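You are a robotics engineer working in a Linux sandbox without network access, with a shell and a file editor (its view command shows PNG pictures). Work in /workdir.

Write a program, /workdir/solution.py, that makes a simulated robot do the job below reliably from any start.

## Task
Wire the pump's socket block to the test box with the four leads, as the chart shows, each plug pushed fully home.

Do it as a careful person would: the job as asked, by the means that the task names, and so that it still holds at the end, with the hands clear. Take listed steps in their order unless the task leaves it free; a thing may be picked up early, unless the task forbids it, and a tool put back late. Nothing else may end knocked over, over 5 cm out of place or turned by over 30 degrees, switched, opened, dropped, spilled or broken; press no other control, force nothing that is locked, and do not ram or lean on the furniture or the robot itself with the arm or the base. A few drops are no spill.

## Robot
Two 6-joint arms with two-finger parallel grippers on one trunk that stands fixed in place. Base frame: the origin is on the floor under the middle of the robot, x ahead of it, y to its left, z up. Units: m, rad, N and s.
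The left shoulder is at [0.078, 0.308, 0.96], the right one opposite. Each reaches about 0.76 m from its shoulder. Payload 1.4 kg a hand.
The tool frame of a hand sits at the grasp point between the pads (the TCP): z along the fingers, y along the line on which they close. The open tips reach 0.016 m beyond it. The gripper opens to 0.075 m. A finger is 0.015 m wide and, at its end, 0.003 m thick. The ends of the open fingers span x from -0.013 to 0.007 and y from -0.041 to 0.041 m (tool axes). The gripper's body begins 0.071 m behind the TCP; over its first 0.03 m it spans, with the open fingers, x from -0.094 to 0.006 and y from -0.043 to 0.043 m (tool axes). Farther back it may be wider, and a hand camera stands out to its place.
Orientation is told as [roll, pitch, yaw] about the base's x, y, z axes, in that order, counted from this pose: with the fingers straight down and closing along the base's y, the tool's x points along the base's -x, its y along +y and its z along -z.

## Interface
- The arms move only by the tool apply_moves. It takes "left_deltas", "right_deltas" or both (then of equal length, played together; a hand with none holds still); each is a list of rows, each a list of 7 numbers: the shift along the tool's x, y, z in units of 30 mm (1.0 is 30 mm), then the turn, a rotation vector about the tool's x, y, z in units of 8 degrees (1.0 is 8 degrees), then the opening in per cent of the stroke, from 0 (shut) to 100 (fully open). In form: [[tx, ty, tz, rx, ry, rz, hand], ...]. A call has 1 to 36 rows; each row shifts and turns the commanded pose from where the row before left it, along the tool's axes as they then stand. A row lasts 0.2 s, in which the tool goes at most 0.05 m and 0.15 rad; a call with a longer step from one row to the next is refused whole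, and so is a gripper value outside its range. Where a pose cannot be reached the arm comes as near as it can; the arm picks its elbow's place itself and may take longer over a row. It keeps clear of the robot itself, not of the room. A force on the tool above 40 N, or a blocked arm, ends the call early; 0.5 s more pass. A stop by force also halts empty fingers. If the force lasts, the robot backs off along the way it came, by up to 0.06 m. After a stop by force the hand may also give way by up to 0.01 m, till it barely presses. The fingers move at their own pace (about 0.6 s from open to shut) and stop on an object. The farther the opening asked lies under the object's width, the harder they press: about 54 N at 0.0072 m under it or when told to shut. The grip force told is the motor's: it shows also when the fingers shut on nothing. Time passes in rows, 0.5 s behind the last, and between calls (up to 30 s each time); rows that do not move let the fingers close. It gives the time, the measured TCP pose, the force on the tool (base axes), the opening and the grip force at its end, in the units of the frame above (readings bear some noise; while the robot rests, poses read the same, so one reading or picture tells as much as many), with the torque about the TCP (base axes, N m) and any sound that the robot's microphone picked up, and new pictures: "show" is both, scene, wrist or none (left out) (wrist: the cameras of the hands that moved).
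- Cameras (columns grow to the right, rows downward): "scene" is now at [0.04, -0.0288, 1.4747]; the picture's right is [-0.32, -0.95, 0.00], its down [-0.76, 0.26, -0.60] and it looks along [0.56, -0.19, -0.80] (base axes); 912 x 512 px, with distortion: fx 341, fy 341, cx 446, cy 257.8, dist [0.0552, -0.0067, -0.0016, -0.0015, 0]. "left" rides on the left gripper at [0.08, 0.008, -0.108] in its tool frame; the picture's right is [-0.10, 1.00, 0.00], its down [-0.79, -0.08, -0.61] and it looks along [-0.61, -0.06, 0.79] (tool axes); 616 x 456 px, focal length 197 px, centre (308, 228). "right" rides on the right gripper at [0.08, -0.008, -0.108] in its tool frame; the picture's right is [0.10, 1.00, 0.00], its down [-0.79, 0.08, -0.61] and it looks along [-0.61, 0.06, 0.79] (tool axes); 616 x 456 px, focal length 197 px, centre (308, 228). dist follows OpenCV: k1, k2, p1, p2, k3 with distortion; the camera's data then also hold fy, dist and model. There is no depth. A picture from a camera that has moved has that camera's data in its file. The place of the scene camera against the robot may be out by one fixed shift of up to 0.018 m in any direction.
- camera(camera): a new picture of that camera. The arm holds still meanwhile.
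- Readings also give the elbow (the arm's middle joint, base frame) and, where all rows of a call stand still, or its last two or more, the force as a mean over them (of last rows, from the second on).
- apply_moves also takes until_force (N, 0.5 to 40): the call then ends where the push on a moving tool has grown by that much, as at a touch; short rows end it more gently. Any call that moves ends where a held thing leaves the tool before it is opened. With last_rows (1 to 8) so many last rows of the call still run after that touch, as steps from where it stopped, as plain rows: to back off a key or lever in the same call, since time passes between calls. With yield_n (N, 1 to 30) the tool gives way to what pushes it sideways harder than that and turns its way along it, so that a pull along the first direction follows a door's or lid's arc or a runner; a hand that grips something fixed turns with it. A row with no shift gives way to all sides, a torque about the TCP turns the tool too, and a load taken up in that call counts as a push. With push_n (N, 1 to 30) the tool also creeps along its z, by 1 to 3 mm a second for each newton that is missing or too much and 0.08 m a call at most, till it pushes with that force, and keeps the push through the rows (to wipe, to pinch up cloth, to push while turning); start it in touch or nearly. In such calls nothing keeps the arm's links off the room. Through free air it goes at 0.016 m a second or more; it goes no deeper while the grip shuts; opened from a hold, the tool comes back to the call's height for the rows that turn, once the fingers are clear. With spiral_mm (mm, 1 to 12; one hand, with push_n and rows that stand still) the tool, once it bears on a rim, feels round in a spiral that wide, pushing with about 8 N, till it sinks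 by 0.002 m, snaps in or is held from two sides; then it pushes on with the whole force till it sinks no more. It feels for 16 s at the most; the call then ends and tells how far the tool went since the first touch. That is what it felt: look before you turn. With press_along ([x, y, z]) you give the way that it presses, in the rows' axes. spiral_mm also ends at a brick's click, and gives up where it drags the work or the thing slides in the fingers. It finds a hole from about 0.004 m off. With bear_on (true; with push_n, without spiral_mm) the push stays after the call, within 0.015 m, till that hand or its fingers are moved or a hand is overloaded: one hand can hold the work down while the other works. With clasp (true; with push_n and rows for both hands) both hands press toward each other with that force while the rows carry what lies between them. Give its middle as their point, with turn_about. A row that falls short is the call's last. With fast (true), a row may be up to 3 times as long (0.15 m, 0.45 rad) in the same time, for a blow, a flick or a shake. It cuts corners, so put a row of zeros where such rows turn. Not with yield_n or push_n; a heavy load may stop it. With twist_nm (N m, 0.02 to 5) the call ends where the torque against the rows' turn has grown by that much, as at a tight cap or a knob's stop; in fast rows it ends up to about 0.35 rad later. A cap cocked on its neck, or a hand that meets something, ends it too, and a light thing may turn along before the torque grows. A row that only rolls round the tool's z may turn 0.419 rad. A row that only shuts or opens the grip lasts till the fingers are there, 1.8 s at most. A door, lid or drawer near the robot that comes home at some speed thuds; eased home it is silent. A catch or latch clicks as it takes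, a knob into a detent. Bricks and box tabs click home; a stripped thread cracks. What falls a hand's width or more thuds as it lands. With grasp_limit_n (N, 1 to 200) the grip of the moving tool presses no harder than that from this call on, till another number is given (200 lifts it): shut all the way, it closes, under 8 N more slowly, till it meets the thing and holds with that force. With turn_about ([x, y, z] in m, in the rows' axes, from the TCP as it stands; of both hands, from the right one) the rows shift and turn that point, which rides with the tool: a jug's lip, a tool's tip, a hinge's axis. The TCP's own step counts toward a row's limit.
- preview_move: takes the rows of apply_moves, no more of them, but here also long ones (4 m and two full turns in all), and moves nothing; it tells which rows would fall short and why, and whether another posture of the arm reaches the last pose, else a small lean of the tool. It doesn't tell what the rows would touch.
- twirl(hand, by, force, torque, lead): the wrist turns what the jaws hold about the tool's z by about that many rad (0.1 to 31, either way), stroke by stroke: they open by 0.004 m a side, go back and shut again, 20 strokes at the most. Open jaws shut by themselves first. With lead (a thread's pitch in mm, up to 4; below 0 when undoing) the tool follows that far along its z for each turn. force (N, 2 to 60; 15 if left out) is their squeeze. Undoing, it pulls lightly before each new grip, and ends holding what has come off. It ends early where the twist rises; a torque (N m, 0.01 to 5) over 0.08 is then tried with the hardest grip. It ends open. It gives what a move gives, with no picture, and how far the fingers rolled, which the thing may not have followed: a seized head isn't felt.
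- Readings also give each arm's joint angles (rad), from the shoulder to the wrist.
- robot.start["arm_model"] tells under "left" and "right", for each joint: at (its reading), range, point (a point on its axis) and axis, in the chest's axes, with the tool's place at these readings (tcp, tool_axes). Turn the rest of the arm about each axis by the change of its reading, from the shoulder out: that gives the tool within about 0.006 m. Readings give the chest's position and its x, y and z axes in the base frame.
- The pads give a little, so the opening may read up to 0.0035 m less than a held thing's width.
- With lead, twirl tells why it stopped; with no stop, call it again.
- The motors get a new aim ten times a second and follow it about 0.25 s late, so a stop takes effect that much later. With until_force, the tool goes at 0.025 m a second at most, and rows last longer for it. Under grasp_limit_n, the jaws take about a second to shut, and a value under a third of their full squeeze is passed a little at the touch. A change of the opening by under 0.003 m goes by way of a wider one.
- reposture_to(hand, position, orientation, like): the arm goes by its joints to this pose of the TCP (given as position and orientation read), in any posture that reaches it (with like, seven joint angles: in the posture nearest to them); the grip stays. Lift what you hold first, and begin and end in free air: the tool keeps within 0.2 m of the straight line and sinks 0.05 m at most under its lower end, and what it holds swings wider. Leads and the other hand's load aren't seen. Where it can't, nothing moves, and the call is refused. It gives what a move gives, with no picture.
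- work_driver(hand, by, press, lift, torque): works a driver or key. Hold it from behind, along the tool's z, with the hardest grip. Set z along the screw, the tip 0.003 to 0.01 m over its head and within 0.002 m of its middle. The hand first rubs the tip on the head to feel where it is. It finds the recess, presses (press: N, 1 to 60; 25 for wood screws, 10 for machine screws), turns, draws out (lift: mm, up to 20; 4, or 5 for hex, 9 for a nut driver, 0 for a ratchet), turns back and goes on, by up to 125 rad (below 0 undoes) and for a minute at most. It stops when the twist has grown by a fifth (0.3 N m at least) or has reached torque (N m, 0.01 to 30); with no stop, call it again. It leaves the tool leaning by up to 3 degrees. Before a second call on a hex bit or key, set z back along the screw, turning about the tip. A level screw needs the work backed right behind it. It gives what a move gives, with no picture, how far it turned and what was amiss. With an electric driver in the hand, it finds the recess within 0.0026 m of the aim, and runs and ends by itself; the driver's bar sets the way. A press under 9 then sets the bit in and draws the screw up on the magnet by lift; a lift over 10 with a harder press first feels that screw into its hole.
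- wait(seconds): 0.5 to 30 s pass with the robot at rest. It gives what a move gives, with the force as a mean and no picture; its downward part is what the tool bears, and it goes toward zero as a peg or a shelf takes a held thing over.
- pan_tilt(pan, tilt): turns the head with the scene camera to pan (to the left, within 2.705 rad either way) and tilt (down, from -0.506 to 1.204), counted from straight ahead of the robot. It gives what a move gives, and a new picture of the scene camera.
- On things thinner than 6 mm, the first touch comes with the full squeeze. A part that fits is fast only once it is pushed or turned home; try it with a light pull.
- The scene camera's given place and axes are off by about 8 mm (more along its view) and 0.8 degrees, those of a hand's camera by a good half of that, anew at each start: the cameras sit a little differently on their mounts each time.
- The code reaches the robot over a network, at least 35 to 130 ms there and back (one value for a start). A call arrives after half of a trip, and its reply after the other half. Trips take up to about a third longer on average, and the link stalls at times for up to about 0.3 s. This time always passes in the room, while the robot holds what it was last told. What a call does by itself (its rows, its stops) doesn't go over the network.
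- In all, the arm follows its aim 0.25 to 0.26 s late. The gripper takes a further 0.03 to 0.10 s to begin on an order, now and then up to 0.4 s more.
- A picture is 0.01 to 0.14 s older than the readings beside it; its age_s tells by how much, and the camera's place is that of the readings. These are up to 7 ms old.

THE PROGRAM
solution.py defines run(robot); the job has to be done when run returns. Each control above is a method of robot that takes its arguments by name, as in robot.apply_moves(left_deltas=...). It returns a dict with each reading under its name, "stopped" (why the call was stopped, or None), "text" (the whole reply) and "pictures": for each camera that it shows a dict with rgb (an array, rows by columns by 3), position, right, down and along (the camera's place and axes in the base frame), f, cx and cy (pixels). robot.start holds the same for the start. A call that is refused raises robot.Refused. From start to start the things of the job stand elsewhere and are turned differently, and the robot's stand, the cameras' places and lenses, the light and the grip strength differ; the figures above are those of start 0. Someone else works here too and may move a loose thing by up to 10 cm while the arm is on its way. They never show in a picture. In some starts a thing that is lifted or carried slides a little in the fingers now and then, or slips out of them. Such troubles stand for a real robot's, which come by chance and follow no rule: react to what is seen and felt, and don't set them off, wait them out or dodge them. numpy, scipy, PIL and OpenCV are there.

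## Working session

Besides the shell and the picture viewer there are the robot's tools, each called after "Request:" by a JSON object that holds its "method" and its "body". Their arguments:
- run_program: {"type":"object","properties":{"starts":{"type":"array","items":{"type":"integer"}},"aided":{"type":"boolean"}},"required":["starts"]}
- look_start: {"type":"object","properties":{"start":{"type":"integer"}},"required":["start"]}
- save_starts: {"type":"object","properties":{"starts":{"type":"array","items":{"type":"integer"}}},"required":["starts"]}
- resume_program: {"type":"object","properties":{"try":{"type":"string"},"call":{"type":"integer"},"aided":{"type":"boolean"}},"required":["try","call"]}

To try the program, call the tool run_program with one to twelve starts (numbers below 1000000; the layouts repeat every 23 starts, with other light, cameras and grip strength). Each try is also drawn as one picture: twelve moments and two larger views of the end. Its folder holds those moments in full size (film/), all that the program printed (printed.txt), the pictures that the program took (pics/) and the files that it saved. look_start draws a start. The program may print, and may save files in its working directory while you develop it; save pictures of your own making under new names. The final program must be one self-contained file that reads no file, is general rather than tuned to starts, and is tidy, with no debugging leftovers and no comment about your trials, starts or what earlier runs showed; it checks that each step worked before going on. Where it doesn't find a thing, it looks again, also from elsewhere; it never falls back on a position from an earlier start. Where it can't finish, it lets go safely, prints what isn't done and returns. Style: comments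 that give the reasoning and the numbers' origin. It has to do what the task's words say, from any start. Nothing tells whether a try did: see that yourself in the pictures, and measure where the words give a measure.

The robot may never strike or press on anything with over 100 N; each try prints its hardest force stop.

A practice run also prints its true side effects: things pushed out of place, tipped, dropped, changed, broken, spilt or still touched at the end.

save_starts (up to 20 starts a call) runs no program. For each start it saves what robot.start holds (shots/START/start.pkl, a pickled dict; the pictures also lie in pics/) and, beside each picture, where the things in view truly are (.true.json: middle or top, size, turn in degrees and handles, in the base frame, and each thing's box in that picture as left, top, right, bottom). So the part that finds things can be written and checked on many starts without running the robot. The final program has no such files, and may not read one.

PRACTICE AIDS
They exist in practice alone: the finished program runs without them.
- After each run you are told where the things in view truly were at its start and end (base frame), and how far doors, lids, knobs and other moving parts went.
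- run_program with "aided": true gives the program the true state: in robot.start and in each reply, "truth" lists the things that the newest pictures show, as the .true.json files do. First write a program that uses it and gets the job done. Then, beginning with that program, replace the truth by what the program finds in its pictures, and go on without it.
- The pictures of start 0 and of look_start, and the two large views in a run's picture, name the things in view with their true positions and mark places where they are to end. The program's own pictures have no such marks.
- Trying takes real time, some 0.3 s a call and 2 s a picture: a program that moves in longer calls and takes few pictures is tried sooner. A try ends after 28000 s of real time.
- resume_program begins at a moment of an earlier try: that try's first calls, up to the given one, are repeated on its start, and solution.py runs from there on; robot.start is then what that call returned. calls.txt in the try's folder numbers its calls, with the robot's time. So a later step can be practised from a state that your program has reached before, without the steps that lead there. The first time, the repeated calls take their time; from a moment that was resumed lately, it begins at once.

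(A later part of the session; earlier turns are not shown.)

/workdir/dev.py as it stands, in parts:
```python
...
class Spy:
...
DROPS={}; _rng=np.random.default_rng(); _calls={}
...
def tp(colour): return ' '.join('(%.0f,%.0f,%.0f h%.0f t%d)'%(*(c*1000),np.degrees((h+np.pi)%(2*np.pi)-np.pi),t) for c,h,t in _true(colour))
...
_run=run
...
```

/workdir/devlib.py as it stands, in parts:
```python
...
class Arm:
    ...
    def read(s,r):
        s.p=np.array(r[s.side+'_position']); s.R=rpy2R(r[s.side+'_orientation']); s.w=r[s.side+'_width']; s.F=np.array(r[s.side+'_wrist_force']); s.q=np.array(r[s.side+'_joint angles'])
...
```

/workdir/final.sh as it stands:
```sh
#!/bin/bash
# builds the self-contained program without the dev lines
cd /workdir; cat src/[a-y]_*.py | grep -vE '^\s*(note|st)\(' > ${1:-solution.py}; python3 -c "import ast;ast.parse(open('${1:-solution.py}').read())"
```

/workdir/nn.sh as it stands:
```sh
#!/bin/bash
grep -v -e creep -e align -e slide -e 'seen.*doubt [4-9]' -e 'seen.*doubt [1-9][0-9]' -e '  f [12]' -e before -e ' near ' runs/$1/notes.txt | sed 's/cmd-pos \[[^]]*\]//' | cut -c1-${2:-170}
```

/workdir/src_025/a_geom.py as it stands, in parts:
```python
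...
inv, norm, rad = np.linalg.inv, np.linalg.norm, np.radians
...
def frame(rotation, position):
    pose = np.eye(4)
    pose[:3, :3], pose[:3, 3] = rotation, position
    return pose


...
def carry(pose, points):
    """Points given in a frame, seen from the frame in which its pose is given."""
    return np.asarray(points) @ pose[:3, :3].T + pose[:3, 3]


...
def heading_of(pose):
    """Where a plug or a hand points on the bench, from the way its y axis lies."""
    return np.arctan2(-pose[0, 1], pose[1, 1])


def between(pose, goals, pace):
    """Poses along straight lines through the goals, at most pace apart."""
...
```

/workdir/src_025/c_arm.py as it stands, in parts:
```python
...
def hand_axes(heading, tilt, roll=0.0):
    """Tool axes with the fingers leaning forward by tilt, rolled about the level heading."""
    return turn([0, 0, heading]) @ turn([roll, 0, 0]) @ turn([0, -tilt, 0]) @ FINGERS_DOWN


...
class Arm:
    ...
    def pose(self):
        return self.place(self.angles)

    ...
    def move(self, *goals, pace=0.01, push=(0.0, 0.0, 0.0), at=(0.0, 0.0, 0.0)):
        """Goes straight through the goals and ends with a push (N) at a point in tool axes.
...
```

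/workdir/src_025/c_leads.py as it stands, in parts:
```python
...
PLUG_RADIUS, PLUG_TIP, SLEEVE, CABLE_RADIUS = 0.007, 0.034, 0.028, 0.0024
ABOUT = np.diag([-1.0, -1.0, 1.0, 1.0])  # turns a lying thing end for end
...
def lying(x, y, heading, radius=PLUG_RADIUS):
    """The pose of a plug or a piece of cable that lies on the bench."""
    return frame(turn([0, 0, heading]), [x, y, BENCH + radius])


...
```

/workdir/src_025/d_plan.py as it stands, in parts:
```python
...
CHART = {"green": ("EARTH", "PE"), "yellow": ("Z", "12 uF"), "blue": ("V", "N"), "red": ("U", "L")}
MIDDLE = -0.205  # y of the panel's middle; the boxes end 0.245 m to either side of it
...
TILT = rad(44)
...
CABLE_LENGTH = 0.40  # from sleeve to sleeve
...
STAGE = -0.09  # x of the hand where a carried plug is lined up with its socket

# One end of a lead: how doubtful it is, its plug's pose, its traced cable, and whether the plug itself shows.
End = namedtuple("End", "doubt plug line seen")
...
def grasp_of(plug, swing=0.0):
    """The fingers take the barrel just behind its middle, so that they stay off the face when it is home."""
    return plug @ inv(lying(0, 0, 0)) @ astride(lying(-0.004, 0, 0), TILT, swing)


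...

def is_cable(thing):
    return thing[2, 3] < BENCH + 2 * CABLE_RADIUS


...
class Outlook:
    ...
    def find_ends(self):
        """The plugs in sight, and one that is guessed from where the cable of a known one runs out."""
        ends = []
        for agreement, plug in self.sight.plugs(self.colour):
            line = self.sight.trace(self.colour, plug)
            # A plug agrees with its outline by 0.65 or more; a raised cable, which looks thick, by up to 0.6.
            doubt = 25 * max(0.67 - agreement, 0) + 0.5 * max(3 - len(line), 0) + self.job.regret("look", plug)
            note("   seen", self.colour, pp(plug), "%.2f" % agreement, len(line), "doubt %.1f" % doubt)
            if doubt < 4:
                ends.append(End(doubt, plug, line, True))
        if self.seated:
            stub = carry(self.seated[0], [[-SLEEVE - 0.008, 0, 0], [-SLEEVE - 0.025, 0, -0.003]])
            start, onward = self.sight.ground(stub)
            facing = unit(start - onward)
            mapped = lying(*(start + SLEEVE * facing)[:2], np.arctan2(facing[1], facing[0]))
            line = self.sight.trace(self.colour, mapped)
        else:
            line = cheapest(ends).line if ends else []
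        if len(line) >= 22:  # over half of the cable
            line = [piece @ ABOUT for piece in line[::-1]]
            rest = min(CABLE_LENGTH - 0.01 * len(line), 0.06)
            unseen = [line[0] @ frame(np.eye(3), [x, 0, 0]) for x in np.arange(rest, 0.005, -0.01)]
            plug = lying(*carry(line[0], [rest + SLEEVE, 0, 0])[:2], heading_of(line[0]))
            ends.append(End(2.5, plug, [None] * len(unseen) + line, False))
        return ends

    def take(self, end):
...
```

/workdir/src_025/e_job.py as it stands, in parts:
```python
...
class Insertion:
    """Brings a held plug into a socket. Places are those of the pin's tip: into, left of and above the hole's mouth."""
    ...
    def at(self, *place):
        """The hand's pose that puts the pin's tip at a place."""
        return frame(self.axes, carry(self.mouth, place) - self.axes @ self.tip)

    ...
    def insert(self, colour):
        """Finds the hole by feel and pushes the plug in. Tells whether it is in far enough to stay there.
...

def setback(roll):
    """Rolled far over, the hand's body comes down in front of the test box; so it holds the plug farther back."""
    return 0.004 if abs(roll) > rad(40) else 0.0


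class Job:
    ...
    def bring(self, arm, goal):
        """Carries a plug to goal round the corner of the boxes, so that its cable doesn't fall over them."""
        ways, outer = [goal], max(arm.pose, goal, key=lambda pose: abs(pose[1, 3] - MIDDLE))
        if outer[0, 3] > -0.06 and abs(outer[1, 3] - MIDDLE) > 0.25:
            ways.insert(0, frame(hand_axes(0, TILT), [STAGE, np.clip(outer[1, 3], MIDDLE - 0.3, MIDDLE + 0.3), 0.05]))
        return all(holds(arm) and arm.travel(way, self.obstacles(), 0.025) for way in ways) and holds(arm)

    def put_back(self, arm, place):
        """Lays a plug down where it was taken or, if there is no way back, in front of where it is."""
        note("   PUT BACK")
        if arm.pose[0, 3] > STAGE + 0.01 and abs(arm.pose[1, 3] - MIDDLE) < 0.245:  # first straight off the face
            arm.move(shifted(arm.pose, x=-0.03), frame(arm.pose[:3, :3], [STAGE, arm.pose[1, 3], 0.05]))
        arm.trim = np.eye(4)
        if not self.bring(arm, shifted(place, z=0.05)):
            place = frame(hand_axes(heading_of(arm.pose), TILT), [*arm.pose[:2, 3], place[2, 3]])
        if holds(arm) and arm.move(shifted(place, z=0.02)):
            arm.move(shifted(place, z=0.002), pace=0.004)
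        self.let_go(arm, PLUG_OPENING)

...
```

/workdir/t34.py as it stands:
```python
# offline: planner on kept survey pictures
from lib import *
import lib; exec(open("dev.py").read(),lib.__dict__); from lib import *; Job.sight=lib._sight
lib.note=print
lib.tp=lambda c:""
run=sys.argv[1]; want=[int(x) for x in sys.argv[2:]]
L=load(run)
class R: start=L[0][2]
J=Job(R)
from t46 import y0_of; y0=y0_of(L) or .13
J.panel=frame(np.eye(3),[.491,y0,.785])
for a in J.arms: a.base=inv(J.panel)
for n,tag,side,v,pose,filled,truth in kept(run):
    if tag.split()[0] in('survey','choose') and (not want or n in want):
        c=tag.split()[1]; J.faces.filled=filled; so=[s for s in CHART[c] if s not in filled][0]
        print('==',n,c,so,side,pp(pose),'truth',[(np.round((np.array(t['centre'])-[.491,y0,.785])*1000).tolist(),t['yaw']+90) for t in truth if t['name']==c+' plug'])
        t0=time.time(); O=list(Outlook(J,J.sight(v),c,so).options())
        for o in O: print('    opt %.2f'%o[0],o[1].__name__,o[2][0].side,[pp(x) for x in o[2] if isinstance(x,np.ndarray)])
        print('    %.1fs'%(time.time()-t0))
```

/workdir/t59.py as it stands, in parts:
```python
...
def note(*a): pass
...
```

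```bash
cd /workdir; cat t29.py; ./nn.sh 025_start133 170 | tail -120
```

```text
from lib import *
K=kept(sys.argv[1]); want=[int(x) for x in sys.argv[2:]]
ims=[caption(up(k[3].rgb),f'{k[0]} {k[1]}') for k in K if k[0] in want]
grid(ims,min(len(ims),3))
575       ! ['heard: snap', 'stopped in row 10 (left hand): the arm was blocked; the commanded pose is now the measured one']
577       ! ['stopped in row 10 (left hand): the arm was blocked; the commanded pose is now the measured one']
579       ! ['stopped in row 11 (left hand): the arm was blocked; the commanded pose is now the measured one']
581    pressed [13.7 -0.  -5.1] True
584 == green PE
587 view left (60,195,130 h-35)
588    seen green (97,148,-38 h-16) 0.84 12 doubt 0.0
588    orders [0.1] [0.1] []
588    truth 
588   do fit_plug 0.00 left ['(97,148,-38 h-16)', '(88,151,-26 h-16)']
591    hover (97,146,-38 h-16) 0.75 truth 
594    down pos [ 88.6 149.2 -26.6]  goal-pos [-1.6 -0.5  0.8  0.   0.6 -0.1] F [-1.6  0.   3.3] w 0.0261
595    shut pos [ 90.1 148.6 -26.9]   F [-1.3  1.8  3. ] w 0.0118
602    carried True pos [ -87.7 -293.4   50.6]   F [1.  0.2 2. ] w 0.0117
607    in hand [-1.7 -2.7  2.5] 0.72 ahead -3.1 true 
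613    touch [-3.8 -3.3  5.6] true 
620    8 N [ 2.4  0.4 -3. ] true 
622       ! ['heard: snap']
627    pressed [13.6  0.3 -3.3] True
641    seated 12 uF [2.5] 0.83 truth 
641    seated 12 uF [0.7] 0.84 truth 
641    seated Z [-1.] 0.79 truth 
641    seated Z [2.6] 0.83 truth 
641    seated V [0.7] 0.82 truth 
641    seated V [2.7] 0.84 truth 
641    seated N [2.6] 0.69 truth 
641    seated N [0.] 0.82 truth 
641    seated L [0.6] 0.83 truth 
641    seated L [2.5] 0.85 truth 
641    seated EARTH [-3.4] 0.72 truth 
641    seated EARTH [0.7] 0.78 truth 
641    seated PE [3.5] 0.77 truth 
641    seated PE [3.1] 0.82 truth 
641 == red U
645 view right (-100,-455,140 h-0)
646    seen red (53,-508,-38 h-75) 0.83 3 doubt 0.0
646    orders [3.] [inf] []
646    truth 
648 view right (-20,-585,200 h-0)
649    seen red (53,-506,-38 h-75) 0.86 2 doubt 0.5
649    orders [3.] [inf] []
649    truth 
651 view right (-110,-245,120 h-0)
652    seen red (52,-508,-38 h-75) 0.86 0 doubt 1.5
652    orders [3.] [inf] []
652    truth 
654 view right (-100,-685,160 h-0)
655    seen red (52,-505,-38 h-75) 0.83 2 doubt 0.5
655    orders [3.] [inf] []
655    truth 
659 view left (-110,-165,120 h-0)
660    truth 
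662 view left (-100,45,140 h-0)
663    truth 
665 view left (-20,175,200 h-0)
666    truth 
668 view left (60,195,130 h-35)
669    truth 
671 view left (-100,275,160 h-0)
672    truth 
674 view left (20,315,180 h10)
675    truth 
685    seated 12 uF [2.2] 0.84 truth 
685    seated 12 uF [1.1] 0.85 truth 
685    seated Z [-1.2] 0.79 truth 
685    seated Z [2.6] 0.83 truth 
685    seated V [0.4] 0.81 truth 
685    seated V [2.3] 0.83 truth 
685    seated N [2.7] 0.74 truth 
685    seated N [-0.3] 0.82 truth 
685    seated L [0.4] 0.83 truth 
685    seated L [2.5] 0.85 truth 
685    seated EARTH [-3.4] 0.71 truth 
685    seated EARTH [0.3] 0.79 truth 
685    seated PE [3.8] 0.77 truth 
685    seated PE [2.9] 0.82 truth 
685 == red U
689 view right (-100,-455,140 h-0)
690    seen red (53,-508,-38 h-76) 0.83 3 doubt 0.0
690    orders [3.] [inf] []
690    truth 
692 view right (-20,-585,200 h-0)
693    seen red (53,-507,-38 h-75) 0.84 2 doubt 0.5
693    orders [3.] [inf] []
693    truth 
695 view right (-110,-245,120 h-0)
696    seen red (52,-508,-38 h-74) 0.87 0 doubt 1.5
696    orders [3.] [inf] []
696    truth 
698 view right (-100,-685,160 h-0)
699    seen red (53,-507,-38 h-75) 0.82 2 doubt 0.5
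699    orders [3.] [inf] []
699    truth 
703 view left (-110,-165,120 h-0)
704    truth 
706 view left (-100,45,140 h-0)
707    truth 
709 view left (-20,175,200 h-0)
710    truth 
712 view left (60,195,130 h-35)
713    truth 
715 view left (-100,275,160 h-0)
716    truth 
718 view left (20,315,180 h10)
719    truth 
729    seated 12 uF [2.3] 0.82 truth 
729    seated 12 uF [0.8] 0.85 truth 
729    seated Z [-1.2] 0.79 truth 
729    seated Z [2.5] 0.83 truth 
729    seated V [0.4] 0.81 truth 
729    seated V [2.2] 0.84 truth 
729    seated N [2.3] 0.73 truth 
729    seated N [-0.3] 0.82 truth 
729    seated L [0.9] 0.83 truth 
729    seated L [2.5] 0.85 truth 
729    seated EARTH [-3.1] 0.72 truth 
729    seated EARTH [0.3] 0.78 truth 
729    seated PE [3.4] 0.77 truth 
729    seated PE [2.9] 0.82 truth 
733 END 733  |  |  | 
```

```bash
cd /workdir; python3 t29.py 025_start133 646 649 655; ./nn.sh 025_start133 170 | grep -n "red U" | head; ./nn.sh 025_start133 170 | awk '$1>=395 && $1<=512'
```

```text
149:392 == red U
173:489 == red U
186:507 == red U
263:641 == red U
306:685 == red U
395 view right (-20,-585,200 h-0)
396    seen red (77,-551,-38 h-72) 0.85 38 doubt 0.0
396    orders [1.2] [1.2] []
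396    truth 
396   do fit_plug 0.00 right ['(77,-551,-38 h-72)', '(70,-544,-26 h-32)']
399    hover (76,-553,-38 h-72) 0.85 truth 
402    down pos [  70.  -545.4  -25.8]  goal-pos [-0.3 -0.5  0.   0.1  0.2 -0.1] F [-1.7 -0.6  5.9] w 0.0399
403    shut pos [  71.2 -546.   -25.3]   F [-0.9 -0.3  3.9] w 0.012
411    carried True pos [-85.9 -48.4  40.9]   F [0.7 0.2 2.2] w 0.0119
415    in hand [0.9 1.1 5.2] 0.77 ahead -2.4 true 
421    touch [-3.6 -2.1 -1.5] true 
426    8 N [ -3.8  -3.6 -11.8] true 
429    in hand [0.9 1.1 2.9] 0.74 ahead -2.4 true 
436    touch [-3.4  2.1  6.7] true 
442    8 N [ -3.5  -4.3 -17.1] true 
445    in hand [0.9 2.  2.2] 0.74 ahead -2.4 true 
455    touch [-3.5  4.5  5.1] true 
461    8 N [ -3.2  -1.  -13. ] true 
464    in hand [0.9 1.8 3.3] 0.76 ahead -2.4 true 
470    touch [-3.3 -1.8  5.4] true 
476    8 N [ -1.3  -7.  -15.6] true 
476    PUT BACK
483    carried True pos [  70.3 -549.6   27.7]   F [-7.1  0.6  0.1] w 0.0119
489 == red U
491 view right (-20,-585,200 h-0)
492    seen red (85,-538,-38 h-76) 0.84 38 doubt 0.0
492    seen red (-73,-184,-38 h56) 0.57 38 doubt 2.5
492    orders [3.] [inf] []
492    drag 4.3 (-58,-432,-25 h-14) (-95,-417,-25 h-14)
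492    truth 
492   do drag 1.28 right ['(-55,-433,-43 h-39)', '(-58,-432,-25 h-14)', '(-95,-417,-25 h-14)']
496    aside -0.00011373005981272354
499    down pos [ -60.7 -432.1  -25.3]  goal-pos [ 2.4 -0.1  0.2  0.2 -0.8 -0.3] F [-4.3  0.8 10.1] w 0.0234
500    eased pos [ -60.7 -432.3  -25.1]  goal-pos [ 2.4  0.1  0.   0.2 -0.8 -0.3] F [-4.4  1.4  8.3] w 0.0234
501    pinched pos [ -59.7 -432.5  -25.3]   F [-2.9  0.6  6.5] w 0.0
504    dragged pos [ -98.2 -419.6  -24.7]   F [ 0.2 -1.3  2.8] w 0.0
507 == red U
509 view right (-100,-455,140 h-0)
510    seen red (54,-508,-38 h-75) 0.83 3 doubt 0.0
510    orders [3.] [inf] []
510    truth 
512 view right (-20,-585,200 h-0)
```

View /workdir/v/a.png

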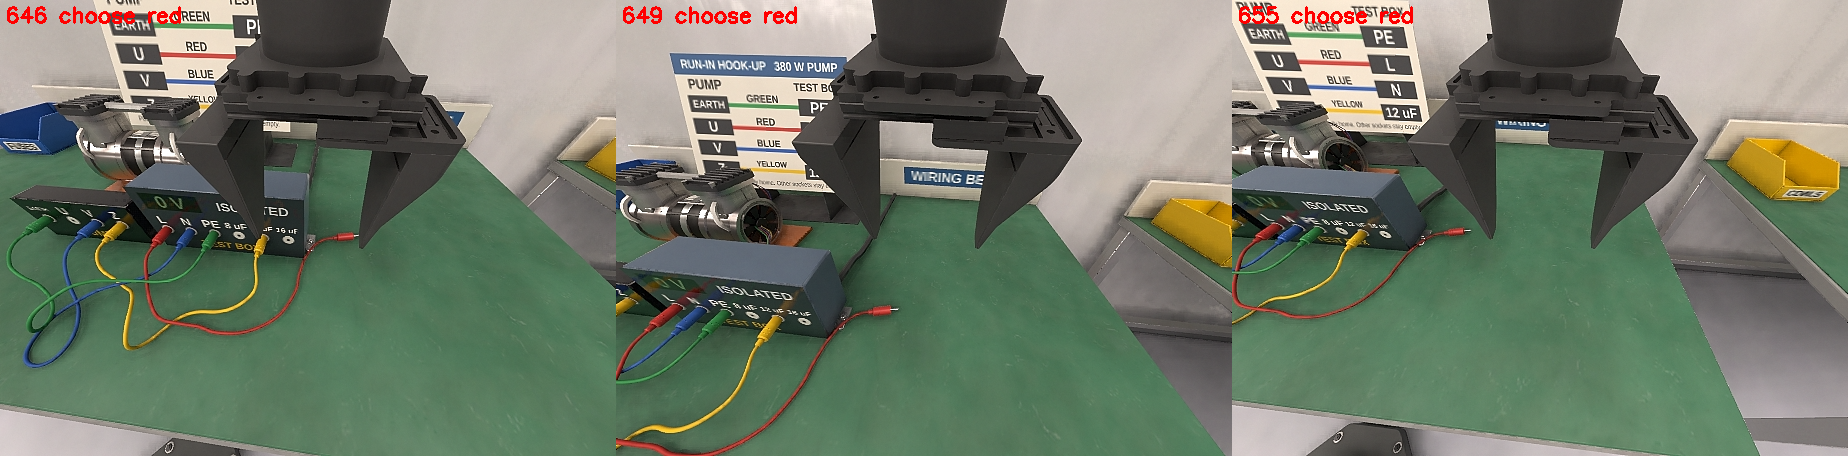

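```bash
cd /workdir; python3 - <<'E'
p='src/d_plan.py'; s=open(p).read()
old='''            line = [piece @ ABOUT for piece in line[::-1]]
            rest = min(CABLE_LENGTH - 0.01 * len(line), 0.06)
            unseen = [line[0] @ frame(np.eye(3), [x, 0, 0]) for x in np.arange(rest, 0.005, -0.01)]
            plug = lying(*carry(line[0], [rest + SLEEVE, 0, 0])[:2], heading_of(line[0]))
            ends.append(End(2.5, plug, [None] * len(unseen) + line, False))
        return ends
'''
new='''            line = [piece @ ABOUT for piece in line[::-1]]
            rest = min(CABLE_LENGTH - 0.01 * len(line), 0.06)
            plug = lying(*carry(line[0], [rest + SLEEVE, 0, 0])[:2], heading_of(line[0]))
            ends = [joined(end, line) if self.seated else end for end in ends]
            ends.append(joined(End(2.5, plug, [], False), line))
        return ends
'''
assert old in s; s=s.replace(old,new)
old='''def is_cable(thing):'''
new='''def joined(end, line):
    """An end with its cable continued by a line that was traced toward it. None stands for the pieces between."""
    missing = norm(line[0][:2, 3] - carry(end.plug, [-SLEEVE, 0, 0])[:2])
    return end._replace(line=end.line + ([None] * round(missing / 0.01) + line)[len(end.line):])


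def is_cable(thing):'''
s=s.replace(old,new)
old='''# One end of a lead: how doubtful it is, its plug's pose, its traced cable, and whether the plug itself shows.'''
assert old in s
open(p,'w').write(s)
E
python3 t34.py 025_start133 492 510 513 516 646 649 652 655 2>&1 | cut -c1-250
```

```text
== 492 red U right (-22,-582,205 h-0) truth []
   seen red (85,-538,-38 h-76) 0.84 38 doubt 0.0
   seen red (-73,-184,-38 h56) 0.57 38 doubt 2.5
   seen red (-90,-367,-38 h105) 0.38 25 doubt 7.1
   orders [3.] [inf] []
   drag 4.3 (-58,-432,-25 h-14) (-95,-417,-25 h-14)
    opt 1.28 drag right ['(-55,-433,-43 h-39)', '(-58,-432,-25 h-14)', '(-95,-417,-25 h-14)']
    2.6s
== 510 red U right (-101,-451,142 h0) truth []
   seen red (54,-508,-38 h-75) 0.83 3 doubt 0.0
   seen red (-51,-192,-38 h35) 0.38 34 doubt 7.2
   seen red (-130,-327,-38 h-98) 0.35 16 doubt 8.0
   orders [3.] [inf] []
   drag 4.1 (-124,-382,-25 h-74) (-124,-312,-25 h-74)
    opt 1.09 drag right ['(-124,-380,-43 h-74)', '(-124,-382,-25 h-74)', '(-124,-312,-25 h-74)']
    2.4s
== 513 red U right (-20,-585,202 h0) truth []
   seen red (53,-508,-38 h-74) 0.88 2 doubt 0.5
   seen red (-117,-396,-38 h130) 0.39 10 doubt 7.0
   seen red (-43,-434,-38 h-4) 0.32 8 doubt 8.8
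   orders [3.] [inf] []
    2.5s
== 516 red U right (-110,-243,117 h0) truth []
   seen red (53,-509,-38 h-75) 0.87 0 doubt 1.5
   seen red (-128,-309,-38 h84) 0.36 19 doubt 7.7
   seen red (-43,-431,-38 h-5) 0.31 29 doubt 9.1
   orders [3.] [inf] []
   drag 4.1 (-122,-384,-25 h-71) (-122,-314,-25 h-71)
    opt 2.63 drag right ['(-123,-382,-43 h-71)', '(-122,-384,-25 h-71)', '(-122,-314,-25 h-71)']
    2.6s
== 646 red U right (-100,-455,138 h0) truth []
   seen red (53,-508,-38 h-75) 0.83 3 doubt 0.0
   seen red (-131,-324,-38 h-97) 0.35 16 doubt 8.0
   seen red (-119,-258,-38 h-122) 0.34 9 doubt 8.2
   orders [3.] [inf] []
   drag 4.0 (-125,-380,-25 h-74) (-125,-310,-25 h-74)
    opt 1.05 drag right ['(-126,-378,-43 h-74)', '(-125,-380,-25 h-74)', '(-125,-310,-25 h-74)']
    2.6s
== 649 red U right (-20,-584,200 h0) truth []
   seen red (53,-506,-38 h-75) 0.86 2 doubt 0.5
   seen red (-120,-391,-38 h126) 0.40 11 doubt 6.8
   seen red (-41,-434,-38 h-3) 0.31 19 doubt 8.9
   orders [3.] [inf] []
    2.6s
== 652 red U right (-112,-241,119 h0) truth []
   seen red (52,-508,-38 h-75) 0.86 0 doubt 1.5
   seen red (-127,-302,-38 h83) 0.39 20 doubt 7.1
   seen red (-45,-430,-38 h-5) 0.31 29 doubt 9.1
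   orders [3.] [inf] []
   drag 4.1 (-124,-382,-25 h-71) (-124,-312,-25 h-71)
    opt 2.60 drag right ['(-124,-380,-43 h-71)', '(-124,-382,-25 h-71)', '(-124,-312,-25 h-71)']
    2.4s
== 655 red U right (-107,-691,162 h-1) truth []
   seen red (52,-505,-38 h-75) 0.83 2 doubt 0.5
   orders [3.] [inf] []
    2.7s
```

```bash
cd /workdir; python3 - <<'E'
p='src/e_job.py'; s=open(p).read()
old='''        """Lays a plug down where it was taken or, if there is no way back, in front of where it is."""
        note("   PUT BACK")
'''
new='''        """Lays a plug down in front of the boxes, where there is room to take it again; if it can, near that place."""
        note("   PUT BACK")
        if place[0, 3] > STAGE + 0.03:
            place = grasp_of(lying(STAGE, round_corner(place), 0))
'''
assert old in s; s=s.replace(old,new)
old='''        ways, outer = [goal], max(arm.pose, goal, key=lambda pose: abs(pose[1, 3] - MIDDLE))
        if outer[0, 3] > -0.06 and abs(outer[1, 3] - MIDDLE) > 0.25:
            ways.insert(0, frame(hand_axes(0, TILT), [STAGE, np.clip(outer[1, 3], MIDDLE - 0.3, MIDDLE + 0.3), 0.05]))
'''
new='''        ways = [goal]
        if arm.pose[0, 3] > STAGE + 0.03 and abs(arm.pose[1, 3] - MIDDLE) > 0.25:
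            ways.insert(0, frame(hand_axes(0, TILT), [STAGE, round_corner(arm.pose), 0.05]))
'''
assert old in s; s=s.replace(old,new)
old='''def setback(roll):'''
new='''def round_corner(pose):
    """The y at which a hand that comes from that pose passes in front of the boxes: up to 55 mm beyond their ends."""
    return np.clip(pose[1, 3], MIDDLE - 0.3, MIDDLE + 0.3)


def setback(roll):'''
s=s.replace(old,new)
open(p,'w').write(s)
E
cat > main_stress.py <<'E'
_ch=[int(n) for n in _rng.choice(np.arange(1,10),3,replace=False)]
DROPS.update({_ch[0]:int(_rng.integers(1,9))}); BACKS=set(_ch[1:])
_insert=Insertion.insert
def _forced(self,colour):
    n=sum(t[0]=='take' for t in self.job.tried)
    if n in BACKS:
        BACKS.discard(n); self.arm.move(self.at(-0.035,0,0.01)); self.arm.move(self.at(-0.01,0,0.005)); note('  FORCED PUT BACK'); return False
    return _insert(self,colour)
Insertion.insert=_forced
def run(robot):
    _run(Spy(robot)); note('END',SPY.n,' | '.join(tp(c) for c in CHART))
E
./build.sh main_stress.py; ./final.sh /tmp/f.py; awk 'length>120' /tmp/f.py; cp -r src src_026
```

```text
(no output)
```

Request:
{"method": "run_program", "body": {"starts": [47,49,51,52,55,56,57,60,61,63,64,66], "aided": true}}

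```text
start 47: the program ran to its end; ended at 925 s after 651 calls; force stops 0; side effects: none; picture: runs/026_start47/film.png
truly, at the start (base frame, m): green test lead middle [0.507, 0.177, 0.743]; green plug middle [0.627, 0.2, 0.747], turned -74.0 degrees; green plug middle [0.641, 0.148, 0.747], turned -74.0 degrees; red test lead middle [0.419, -0.616, 0.743]; red plug middle [0.536, -0.552, 0.747], turned -73.0 degrees; red plug middle [0.552, -0.603, 0.747], turned -73.0 degrees; blue test lead middle [0.634, 0.314, 0.743]; blue plug middle [0.767, 0.3, 0.747], turned -107.0 degrees; blue plug middle [0.751, 0.249, 0.747], turned -107.0 degrees; yellow test lead middle [0.584, -0.408, 0.743]; yellow plug middle [0.721, -0.413, 0.747], turned -128.0 degrees
truly, at the end (base frame, m): green test lead middle [0.393, -0.061, 0.769]; green plug middle [0.481, -0.21, 0.785], turned -91.0 degrees; green plug middle [0.483, 0.085, 0.785], turned -90.0 degrees; red test lead middle [0.382, -0.087, 0.781]; red plug middle [0.483, -0.13, 0.785], turned -90.0 degrees; red plug middle [0.483, 0.04, 0.785], turned -90.0 degrees; blue test lead middle [0.452, -0.057, 0.776]; blue plug middle [0.483, -0.005, 0.785], turned 90.0 degrees; blue plug middle [0.483, -0.17, 0.785], turned 90.0 degrees; yellow test lead middle [0.382, -0.167, 0.773]; yellow plug middle [0.483, -0.29, 0.785], turned -90.0 degrees; yellow plug middle [0.483, -0.05, 0.785], turned -90.0 degrees
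All four leads are wired as the chart shows, and their plugs are home.

start 49: the program ran to its end; ended at 997 s after 696 calls; force stops 1, the hardest at 40 N; side effects: none; picture: runs/026_start49/film.png
truly, at the start (base frame, m): green test lead middle [0.576, 0.26, 0.743]; green plug middle [0.709, 0.246, 0.747], turned -108.0 degrees; green plug middle [0.692, 0.195, 0.747], turned -108.0 degrees; red test lead middle [0.632, -0.457, 0.743]; red plug middle [0.761, -0.423, 0.747], turned -87.0 degrees; red plug middle [0.763, -0.477, 0.747], turned -87.0 degrees; blue test lead middle [0.421, 0.446, 0.743]; blue plug middle [0.545, 0.397, 0.747], turned -123.0 degrees; blue plug middle [0.515, 0.351, 0.747], turned -123.0 degrees; yellow test lead middle [0.522, -0.372, 0.743]; yellow plug middle [0.659, -0.358, 0.747], turned -107.0 degrees; yellow plug middle [0.643, -0.408, 0.747], turned -106.0 degrees
truly, at the end (base frame, m): green test lead middle [0.4, -0.015, 0.77]; green plug middle [0.483, -0.16, 0.785], turned -91.0 degrees; green plug middle [0.483, 0.135, 0.785], turned -90.0 degrees; red test lead middle [0.384, -0.021, 0.779]; red plug middle [0.483, 0.089, 0.785], turned 91.0 degrees; red plug middle [0.483, -0.08, 0.785], turned -90.0 degrees; blue test lead middle [0.371, -0.026, 0.773]; blue plug middle [0.483, -0.12, 0.785], turned -90.0 degrees; blue plug middle [0.483, 0.045, 0.785], turned -90.0 degrees; yellow test lead middle [0.367, -0.113, 0.763]; yellow plug middle [0.483, 0.0, 0.785], turned -90.0 degrees; yellow plug middle [0.483, -0.24, 0.785], turned -90.0 degrees
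All four leads are wired as the chart shows, and their plugs are home.

start 51: the program ran to its end; ended at 881 s after 649 calls; force stops 0; side effects: none; picture: runs/026_start51/film.png
truly, at the start (base frame, m): green test lead middle [0.605, 0.225, 0.743]; green plug middle [0.734, 0.24, 0.747], turned -88.0 degrees; red test lead middle [0.415, -0.53, 0.743]; red plug middle [0.548, -0.516, 0.747], turned -96.0 degrees; red plug middle [0.542, -0.57, 0.747], turned -96.0 degrees; blue test lead middle [0.61, 0.397, 0.743]; blue plug middle [0.737, 0.355, 0.747], turned -119.0 degrees; blue plug middle [0.71, 0.308, 0.747], turned -119.0 degrees; yellow test lead middle [0.513, -0.373, 0.743]; yellow plug middle [0.647, -0.349, 0.747], turned -97.0 degrees; yellow plug middle [0.64, -0.402, 0.747], turned -97.0 degrees
truly, at the end (base frame, m): green test lead middle [0.393, -0.009, 0.77]; green plug middle [0.483, -0.16, 0.785], turned -91.0 degrees; green plug middle [0.483, 0.135, 0.785], turned -90.0 degrees; red test lead middle [0.38, -0.021, 0.778]; red plug middle [0.483, -0.08, 0.785], turned -90.0 degrees; red plug middle [0.483, 0.09, 0.785], turned -90.0 degrees; blue test lead middle [0.451, -0.005, 0.788]; blue plug middle [0.483, -0.12, 0.785], turned -90.0 degrees; blue plug middle [0.483, 0.045, 0.785], turned 89.0 degrees; yellow test lead middle [0.376, -0.108, 0.775]; yellow plug middle [0.483, -0.24, 0.785], turned -90.0 degrees; yellow plug middle [0.483, 0.0, 0.785], turned -90.0 degrees
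All four leads are wired as the chart shows, and their plugs are home.

start 52: the program ran to its end; ended at 898 s after 634 calls; force stops 1, the hardest at 40 N; side effects: none; picture: runs/026_start52/film.png
truly, at the start (base frame, m): green test lead middle [0.547, 0.225, 0.743]; green plug middle [0.664, 0.256, 0.747], turned -69.0 degrees; green plug middle [0.684, 0.206, 0.747], turned -69.0 degrees; red test lead middle [0.621, -0.455, 0.743]; red plug middle [0.714, -0.361, 0.747], turned -55.0 degrees; red plug middle [0.745, -0.404, 0.747], turned -55.0 degrees; blue test lead middle [0.512, 0.444, 0.743]; blue plug middle [0.637, 0.398, 0.747], turned -122.0 degrees; blue plug middle [0.609, 0.352, 0.747], turned -122.0 degrees; yellow test lead middle [0.484, -0.373, 0.743]; yellow plug middle [0.621, -0.364, 0.747], turned -111.0 degrees; yellow plug middle [0.602, -0.414, 0.747], turned -111.0 degrees
truly, at the end (base frame, m): green test lead middle [0.393, -0.014, 0.77]; green plug middle [0.483, -0.16, 0.785], turned -91.0 degrees; green plug middle [0.483, 0.135, 0.785], turned -90.0 degrees; red test lead middle [0.378, -0.012, 0.789]; red plug middle [0.483, 0.09, 0.785], turned 90.0 degrees; red plug middle [0.483, -0.08, 0.785], turned -90.0 degrees; blue test lead middle [0.378, -0.025, 0.78]; blue plug middle [0.483, 0.045, 0.785], turned -90.0 degrees; blue plug middle [0.483, -0.12, 0.785], turned 89.0 degrees; yellow test lead middle [0.377, -0.098, 0.774]; yellow plug middle [0.483, -0.24, 0.785], turned -90.0 degrees; yellow plug middle [0.483, 0.0, 0.785], turned 91.0 degrees
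All four leads are wired as the chart shows, and their plugs are home.

start 55: the program ran to its end; ended at 903 s after 615 calls; force stops 0; side effects: none; picture: runs/026_start55/film.png
truly, at the start (base frame, m): green test lead middle [0.394, 0.168, 0.743]; green plug middle [0.503, 0.245, 0.747], turned -66.0 degrees; green plug middle [0.525, 0.195, 0.747], turned -66.0 degrees; red test lead middle [0.493, -0.486, 0.743]; red plug middle [0.621, -0.449, 0.747], turned -85.0 degrees; red plug middle [0.626, -0.502, 0.747], turned -85.0 degrees; blue test lead middle [0.538, 0.366, 0.743]; blue plug middle [0.67, 0.388, 0.747], turned -92.0 degrees; blue plug middle [0.668, 0.334, 0.747], turned -92.0 degrees; yellow test lead middle [0.543, -0.38, 0.743]; yellow plug middle [0.672, -0.345, 0.747], turned -86.0 degrees; yellow plug middle [0.676, -0.399, 0.747], turned -86.0 degrees
truly, at the end (base frame, m): green test lead middle [0.459, -0.019, 0.782]; green plug middle [0.483, -0.16, 0.785], turned 89.0 degrees; green plug middle [0.483, 0.134, 0.785], turned -89.0 degrees; red test lead middle [0.38, -0.015, 0.778]; red plug middle [0.483, 0.09, 0.785], turned 91.0 degrees; red plug middle [0.483, -0.08, 0.785], turned -90.0 degrees; blue test lead middle [0.377, -0.016, 0.771]; blue plug middle [0.48, 0.045, 0.785], turned -90.0 degrees; blue plug middle [0.483, -0.12, 0.785], turned 90.0 degrees; yellow test lead middle [0.426, -0.156, 0.773]; yellow plug middle [0.483, -0.24, 0.785], turned -91.0 degrees; yellow plug middle [0.482, 0.0, 0.785], turned -90.0 degrees
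All four leads are wired as the chart shows, and their plugs are home.

start 56: the program ran to its end; ended at 1029 s after 693 calls; force stops 0; side effects: none; picture: runs/026_start56/film.png
truly, at the start (base frame, m): green test lead middle [0.433, 0.206, 0.744]; green plug middle [0.558, 0.253, 0.747], turned -82.0 degrees; green plug middle [0.566, 0.199, 0.747], turned -81.0 degrees; red test lead middle [0.653, -0.454, 0.743]; red plug middle [0.742, -0.355, 0.747], turned -54.0 degrees; red plug middle [0.774, -0.398, 0.747], turned -54.0 degrees; blue test lead middle [0.488, 0.298, 0.743]; blue plug middle [0.58, 0.395, 0.747], turned -55.0 degrees; blue plug middle [0.611, 0.351, 0.747], turned -55.0 degrees; yellow test lead middle [0.374, -0.466, 0.743]; yellow plug middle [0.498, -0.415, 0.747], turned -79.0 degrees; yellow plug middle [0.508, -0.468, 0.747], turned -79.0 degrees
truly, at the end (base frame, m): green test lead middle [0.385, -0.007, 0.771]; green plug middle [0.483, -0.16, 0.785], turned -91.0 degrees; green plug middle [0.483, 0.135, 0.785], turned -90.0 degrees; red test lead middle [0.377, -0.008, 0.78]; red plug middle [0.483, 0.09, 0.785], turned 90.0 degrees; red plug middle [0.483, -0.08, 0.785], turned -90.0 degrees; blue test lead middle [0.389, -0.002, 0.769]; blue plug middle [0.483, -0.12, 0.785], turned -91.0 degrees; blue plug middle [0.483, 0.045, 0.785], turned -90.0 degrees; yellow test lead middle [0.38, -0.128, 0.774]; yellow plug middle [0.483, -0.24, 0.785], turned -90.0 degrees; yellow plug middle [0.483, 0.0, 0.785], turned -89.0 degrees
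All four leads are wired as the chart shows, and their plugs are home.

start 57: the program ran to its end; ended at 1007 s after 739 calls; force stops 0; side effects: none; picture: runs/026_start57/film.png
truly, at the start (base frame, m): green test lead middle [0.526, 0.357, 0.743]; green plug middle [0.655, 0.391, 0.747], turned -87.0 degrees; green plug middle [0.658, 0.338, 0.747], turned -87.0 degrees; red test lead middle [0.437, -0.476, 0.743]; red plug middle [0.555, -0.413, 0.747], turned -73.0 degrees; red plug middle [0.57, -0.465, 0.747], turned -73.0 degrees; blue test lead middle [0.64, 0.481, 0.743]; blue plug middle [0.774, 0.474, 0.747], turned -104.0 degrees; blue plug middle [0.76, 0.422, 0.747], turned -104.0 degrees; yellow test lead middle [0.545, -0.309, 0.743]; yellow plug middle [0.66, -0.288, 0.747], turned -68.0 degrees; yellow plug middle [0.68, -0.338, 0.747], turned -68.0 degrees
truly, at the end (base frame, m): green test lead middle [0.379, 0.09, 0.761]; green plug middle [0.483, -0.06, 0.785], turned 89.0 degrees; green plug middle [0.483, 0.235, 0.785], turned -90.0 degrees; red test lead middle [0.391, 0.113, 0.776]; red plug middle [0.483, 0.189, 0.785], turned -89.0 degrees; red plug middle [0.483, 0.02, 0.785], turned -90.0 degrees; blue test lead middle [0.36, 0.069, 0.772]; blue plug middle [0.483, -0.02, 0.785], turned -90.0 degrees; blue plug middle [0.483, 0.145, 0.785], turned 90.0 degrees; yellow test lead middle [0.411, -0.047, 0.775]; yellow plug middle [0.483, 0.1, 0.785], turned 90.0 degrees; yellow plug middle [0.483, -0.14, 0.785], turned -90.0 degrees
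All four leads are wired as the chart shows, and their plugs are home.

start 60: the program ran to its end; ended at 880 s after 613 calls; force stops 0; side effects: none; picture: runs/026_start60/film.png
truly, at the start (base frame, m): green test lead middle [0.463, 0.228, 0.743]; green plug middle [0.589, 0.202, 0.747], turned -107.0 degrees; red test lead middle [0.558, -0.46, 0.743]; red plug middle [0.689, -0.488, 0.747], turned -114.0 degrees; red plug middle [0.666, -0.537, 0.747], turned -112.0 degrees; blue test lead middle [0.608, 0.315, 0.743]; blue plug middle [0.71, 0.4, 0.747], turned -62.0 degrees; blue plug middle [0.736, 0.353, 0.747], turned -62.0 degrees; yellow test lead middle [0.524, -0.405, 0.744]; yellow plug middle [0.634, -0.33, 0.747], turned -67.0 degrees; yellow plug middle [0.655, -0.378, 0.747], turned -68.0 degrees
truly, at the end (base frame, m): green test lead middle [0.402, -0.007, 0.771]; green plug middle [0.483, -0.16, 0.785], turned -91.0 degrees; green plug middle [0.483, 0.135, 0.785], turned -90.0 degrees; red test lead middle [0.39, -0.013, 0.782]; red plug middle [0.483, 0.09, 0.785], turned 90.0 degrees; red plug middle [0.483, -0.08, 0.785], turned -90.0 degrees; blue test lead middle [0.402, 0.003, 0.773]; blue plug middle [0.483, 0.045, 0.785], turned -90.0 degrees; blue plug middle [0.483, -0.12, 0.785], turned -89.0 degrees; yellow test lead middle [0.373, -0.116, 0.776]; yellow plug middle [0.483, -0.24, 0.785], turned -90.0 degrees; yellow plug middle [0.483, 0.0, 0.785], turned -90.0 degrees
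All four leads are wired as the chart shows, and their plugs are home.

start 61: the program ran to its end; ended at 837 s after 589 calls; force stops 0; side effects: none; picture: runs/026_start61/film.png
truly, at the start (base frame, m): green test lead middle [0.438, 0.283, 0.743]; green plug middle [0.565, 0.324, 0.747], turned -84.0 degrees; green plug middle [0.57, 0.27, 0.747], turned -84.0 degrees; red test lead middle [0.394, -0.431, 0.743]; red plug middle [0.523, -0.466, 0.747], turned -117.0 degrees; red plug middle [0.498, -0.514, 0.747], turned -117.0 degrees; blue test lead middle [0.423, 0.387, 0.743]; blue plug middle [0.55, 0.431, 0.747], turned -82.0 degrees; blue plug middle [0.557, 0.377, 0.747], turned -82.0 degrees; yellow test lead middle [0.566, -0.314, 0.743]
truly, at the end (base frame, m): green test lead middle [0.398, 0.034, 0.768]; green plug middle [0.483, -0.11, 0.785], turned -91.0 degrees; green plug middle [0.483, 0.185, 0.785], turned -90.0 degrees; red test lead middle [0.368, 0.026, 0.769]; red plug middle [0.483, -0.03, 0.785], turned -90.0 degrees; red plug middle [0.483, 0.14, 0.785], turned -89.0 degrees; blue test lead middle [0.377, 0.024, 0.774]; blue plug middle [0.483, 0.095, 0.785], turned -90.0 degrees; blue plug middle [0.483, -0.07, 0.785], turned 89.0 degrees; yellow test lead middle [0.385, -0.066, 0.773]; yellow plug middle [0.483, -0.19, 0.785], turned -90.0 degrees; yellow plug middle [0.483, 0.05, 0.785], turned -90.0 degrees
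All four leads are wired as the chart shows, and their plugs are home.

start 63: the program ran to its end; ended at 1094 s after 760 calls; force stops 0; side effects: none; picture: runs/026_start63/film.png
truly, at the start (base frame, m): green test lead middle [0.469, 0.221, 0.747]; green plug middle [0.573, 0.208, 0.747], turned -100.0 degrees; red test lead middle [0.606, -0.474, 0.743]; red plug middle [0.735, -0.433, 0.747], turned -87.0 degrees; red plug middle [0.738, -0.486, 0.747], turned -87.0 degrees; blue test lead middle [0.444, 0.309, 0.744]; blue plug middle [0.568, 0.361, 0.747], turned -78.0 degrees; blue plug middle [0.578, 0.309, 0.747], turned -79.0 degrees; yellow test lead middle [0.458, -0.357, 0.743]; yellow plug middle [0.591, -0.363, 0.747], turned -104.0 degrees; yellow plug middle [0.578, -0.415, 0.747], turned -104.0 degrees
truly, at the end (base frame, m): green test lead middle [0.404, -0.009, 0.793]; green plug middle [0.483, -0.16, 0.785], turned -91.0 degrees; green plug middle [0.483, 0.135, 0.785], turned -90.0 degrees; red test lead middle [0.385, -0.004, 0.766]; red plug middle [0.483, -0.08, 0.785], turned -90.0 degrees; red plug middle [0.483, 0.09, 0.785], turned -90.0 degrees; blue test lead middle [0.392, -0.009, 0.764]; blue plug middle [0.483, 0.045, 0.785], turned -90.0 degrees; blue plug middle [0.482, -0.12, 0.785], turned -91.0 degrees; yellow test lead middle [0.405, -0.135, 0.765]; yellow plug middle [0.483, -0.24, 0.785], turned -90.0 degrees; yellow plug middle [0.483, 0.0, 0.785], turned -90.0 degrees
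All four leads are wired as the chart shows, and their plugs are home.

start 64: the program ran to its end; ended at 1056 s after 729 calls; force stops 0; side effects: none; picture: runs/026_start64/film.png
truly, at the start (base frame, m): green test lead middle [0.467, 0.301, 0.743]; green plug middle [0.599, 0.281, 0.747], turned -110.0 degrees; green plug middle [0.581, 0.231, 0.747], turned -110.0 degrees; red test lead middle [0.617, -0.415, 0.743]; red plug middle [0.742, -0.36, 0.747], turned -106.0 degrees; red plug middle [0.727, -0.412, 0.747], turned -106.0 degrees; blue test lead middle [0.61, 0.274, 0.747]; blue plug middle [0.742, 0.273, 0.747], turned -100.0 degrees; blue plug middle [0.733, 0.221, 0.747], turned -100.0 degrees; yellow test lead middle [0.521, -0.349, 0.743]
truly, at the end (base frame, m): green test lead middle [0.39, -0.006, 0.775]; green plug middle [0.483, -0.16, 0.785], turned -91.0 degrees; green plug middle [0.483, 0.135, 0.785], turned -90.0 degrees; red test lead middle [0.386, -0.01, 0.78]; red plug middle [0.483, 0.09, 0.785], turned 91.0 degrees; red plug middle [0.483, -0.08, 0.785], turned -90.0 degrees; blue test lead middle [0.369, -0.014, 0.775]; blue plug middle [0.483, -0.12, 0.785], turned -90.0 degrees; blue plug middle [0.483, 0.045, 0.785], turned -90.0 degrees; yellow test lead middle [0.404, -0.124, 0.767]; yellow plug middle [0.483, 0.0, 0.785], turned -90.0 degrees; yellow plug middle [0.483, -0.24, 0.785], turned -90.0 degrees
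All four leads are wired as the chart shows, and their plugs are home.

start 66: the program ran to its end; ended at 1036 s after 741 calls; force stops 0; side effects: none; picture: runs/026_start66/film.png
truly, at the start (base frame, m): green test lead middle [0.452, 0.222, 0.743]; green plug middle [0.566, 0.225, 0.747], turned -73.0 degrees; green plug middle [0.582, 0.174, 0.747], turned -72.0 degrees; red test lead middle [0.454, -0.443, 0.743]; red plug middle [0.588, -0.435, 0.747], turned -98.0 degrees; red plug middle [0.58, -0.488, 0.747], turned -98.0 degrees; blue test lead middle [0.55, 0.394, 0.743]; blue plug middle [0.682, 0.412, 0.747], turned -94.0 degrees; blue plug middle [0.679, 0.359, 0.747], turned -94.0 degrees; yellow test lead middle [0.507, -0.349, 0.743]; yellow plug middle [0.643, -0.339, 0.747], turned -105.0 degrees; yellow plug middle [0.629, -0.391, 0.747], turned -105.0 degrees
truly, at the end (base frame, m): green test lead middle [0.409, -0.016, 0.774]; green plug middle [0.483, 0.135, 0.785], turned -89.0 degrees; green plug middle [0.483, -0.16, 0.785], turned 89.0 degrees; red test lead middle [0.39, -0.013, 0.78]; red plug middle [0.483, 0.09, 0.785], turned 90.0 degrees; red plug middle [0.483, -0.08, 0.785], turned -90.0 degrees; blue test lead middle [0.416, 0.009, 0.775]; blue plug middle [0.483, -0.12, 0.785], turned -90.0 degrees; blue plug middle [0.483, 0.045, 0.785], turned -90.0 degrees; yellow test lead middle [0.371, -0.116, 0.776]; yellow plug middle [0.483, -0.24, 0.785], turned -90.0 degrees; yellow plug middle [0.483, 0.0, 0.785], turned -90.0 degrees
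All four leads are wired as the chart shows, and their plugs are home.
```

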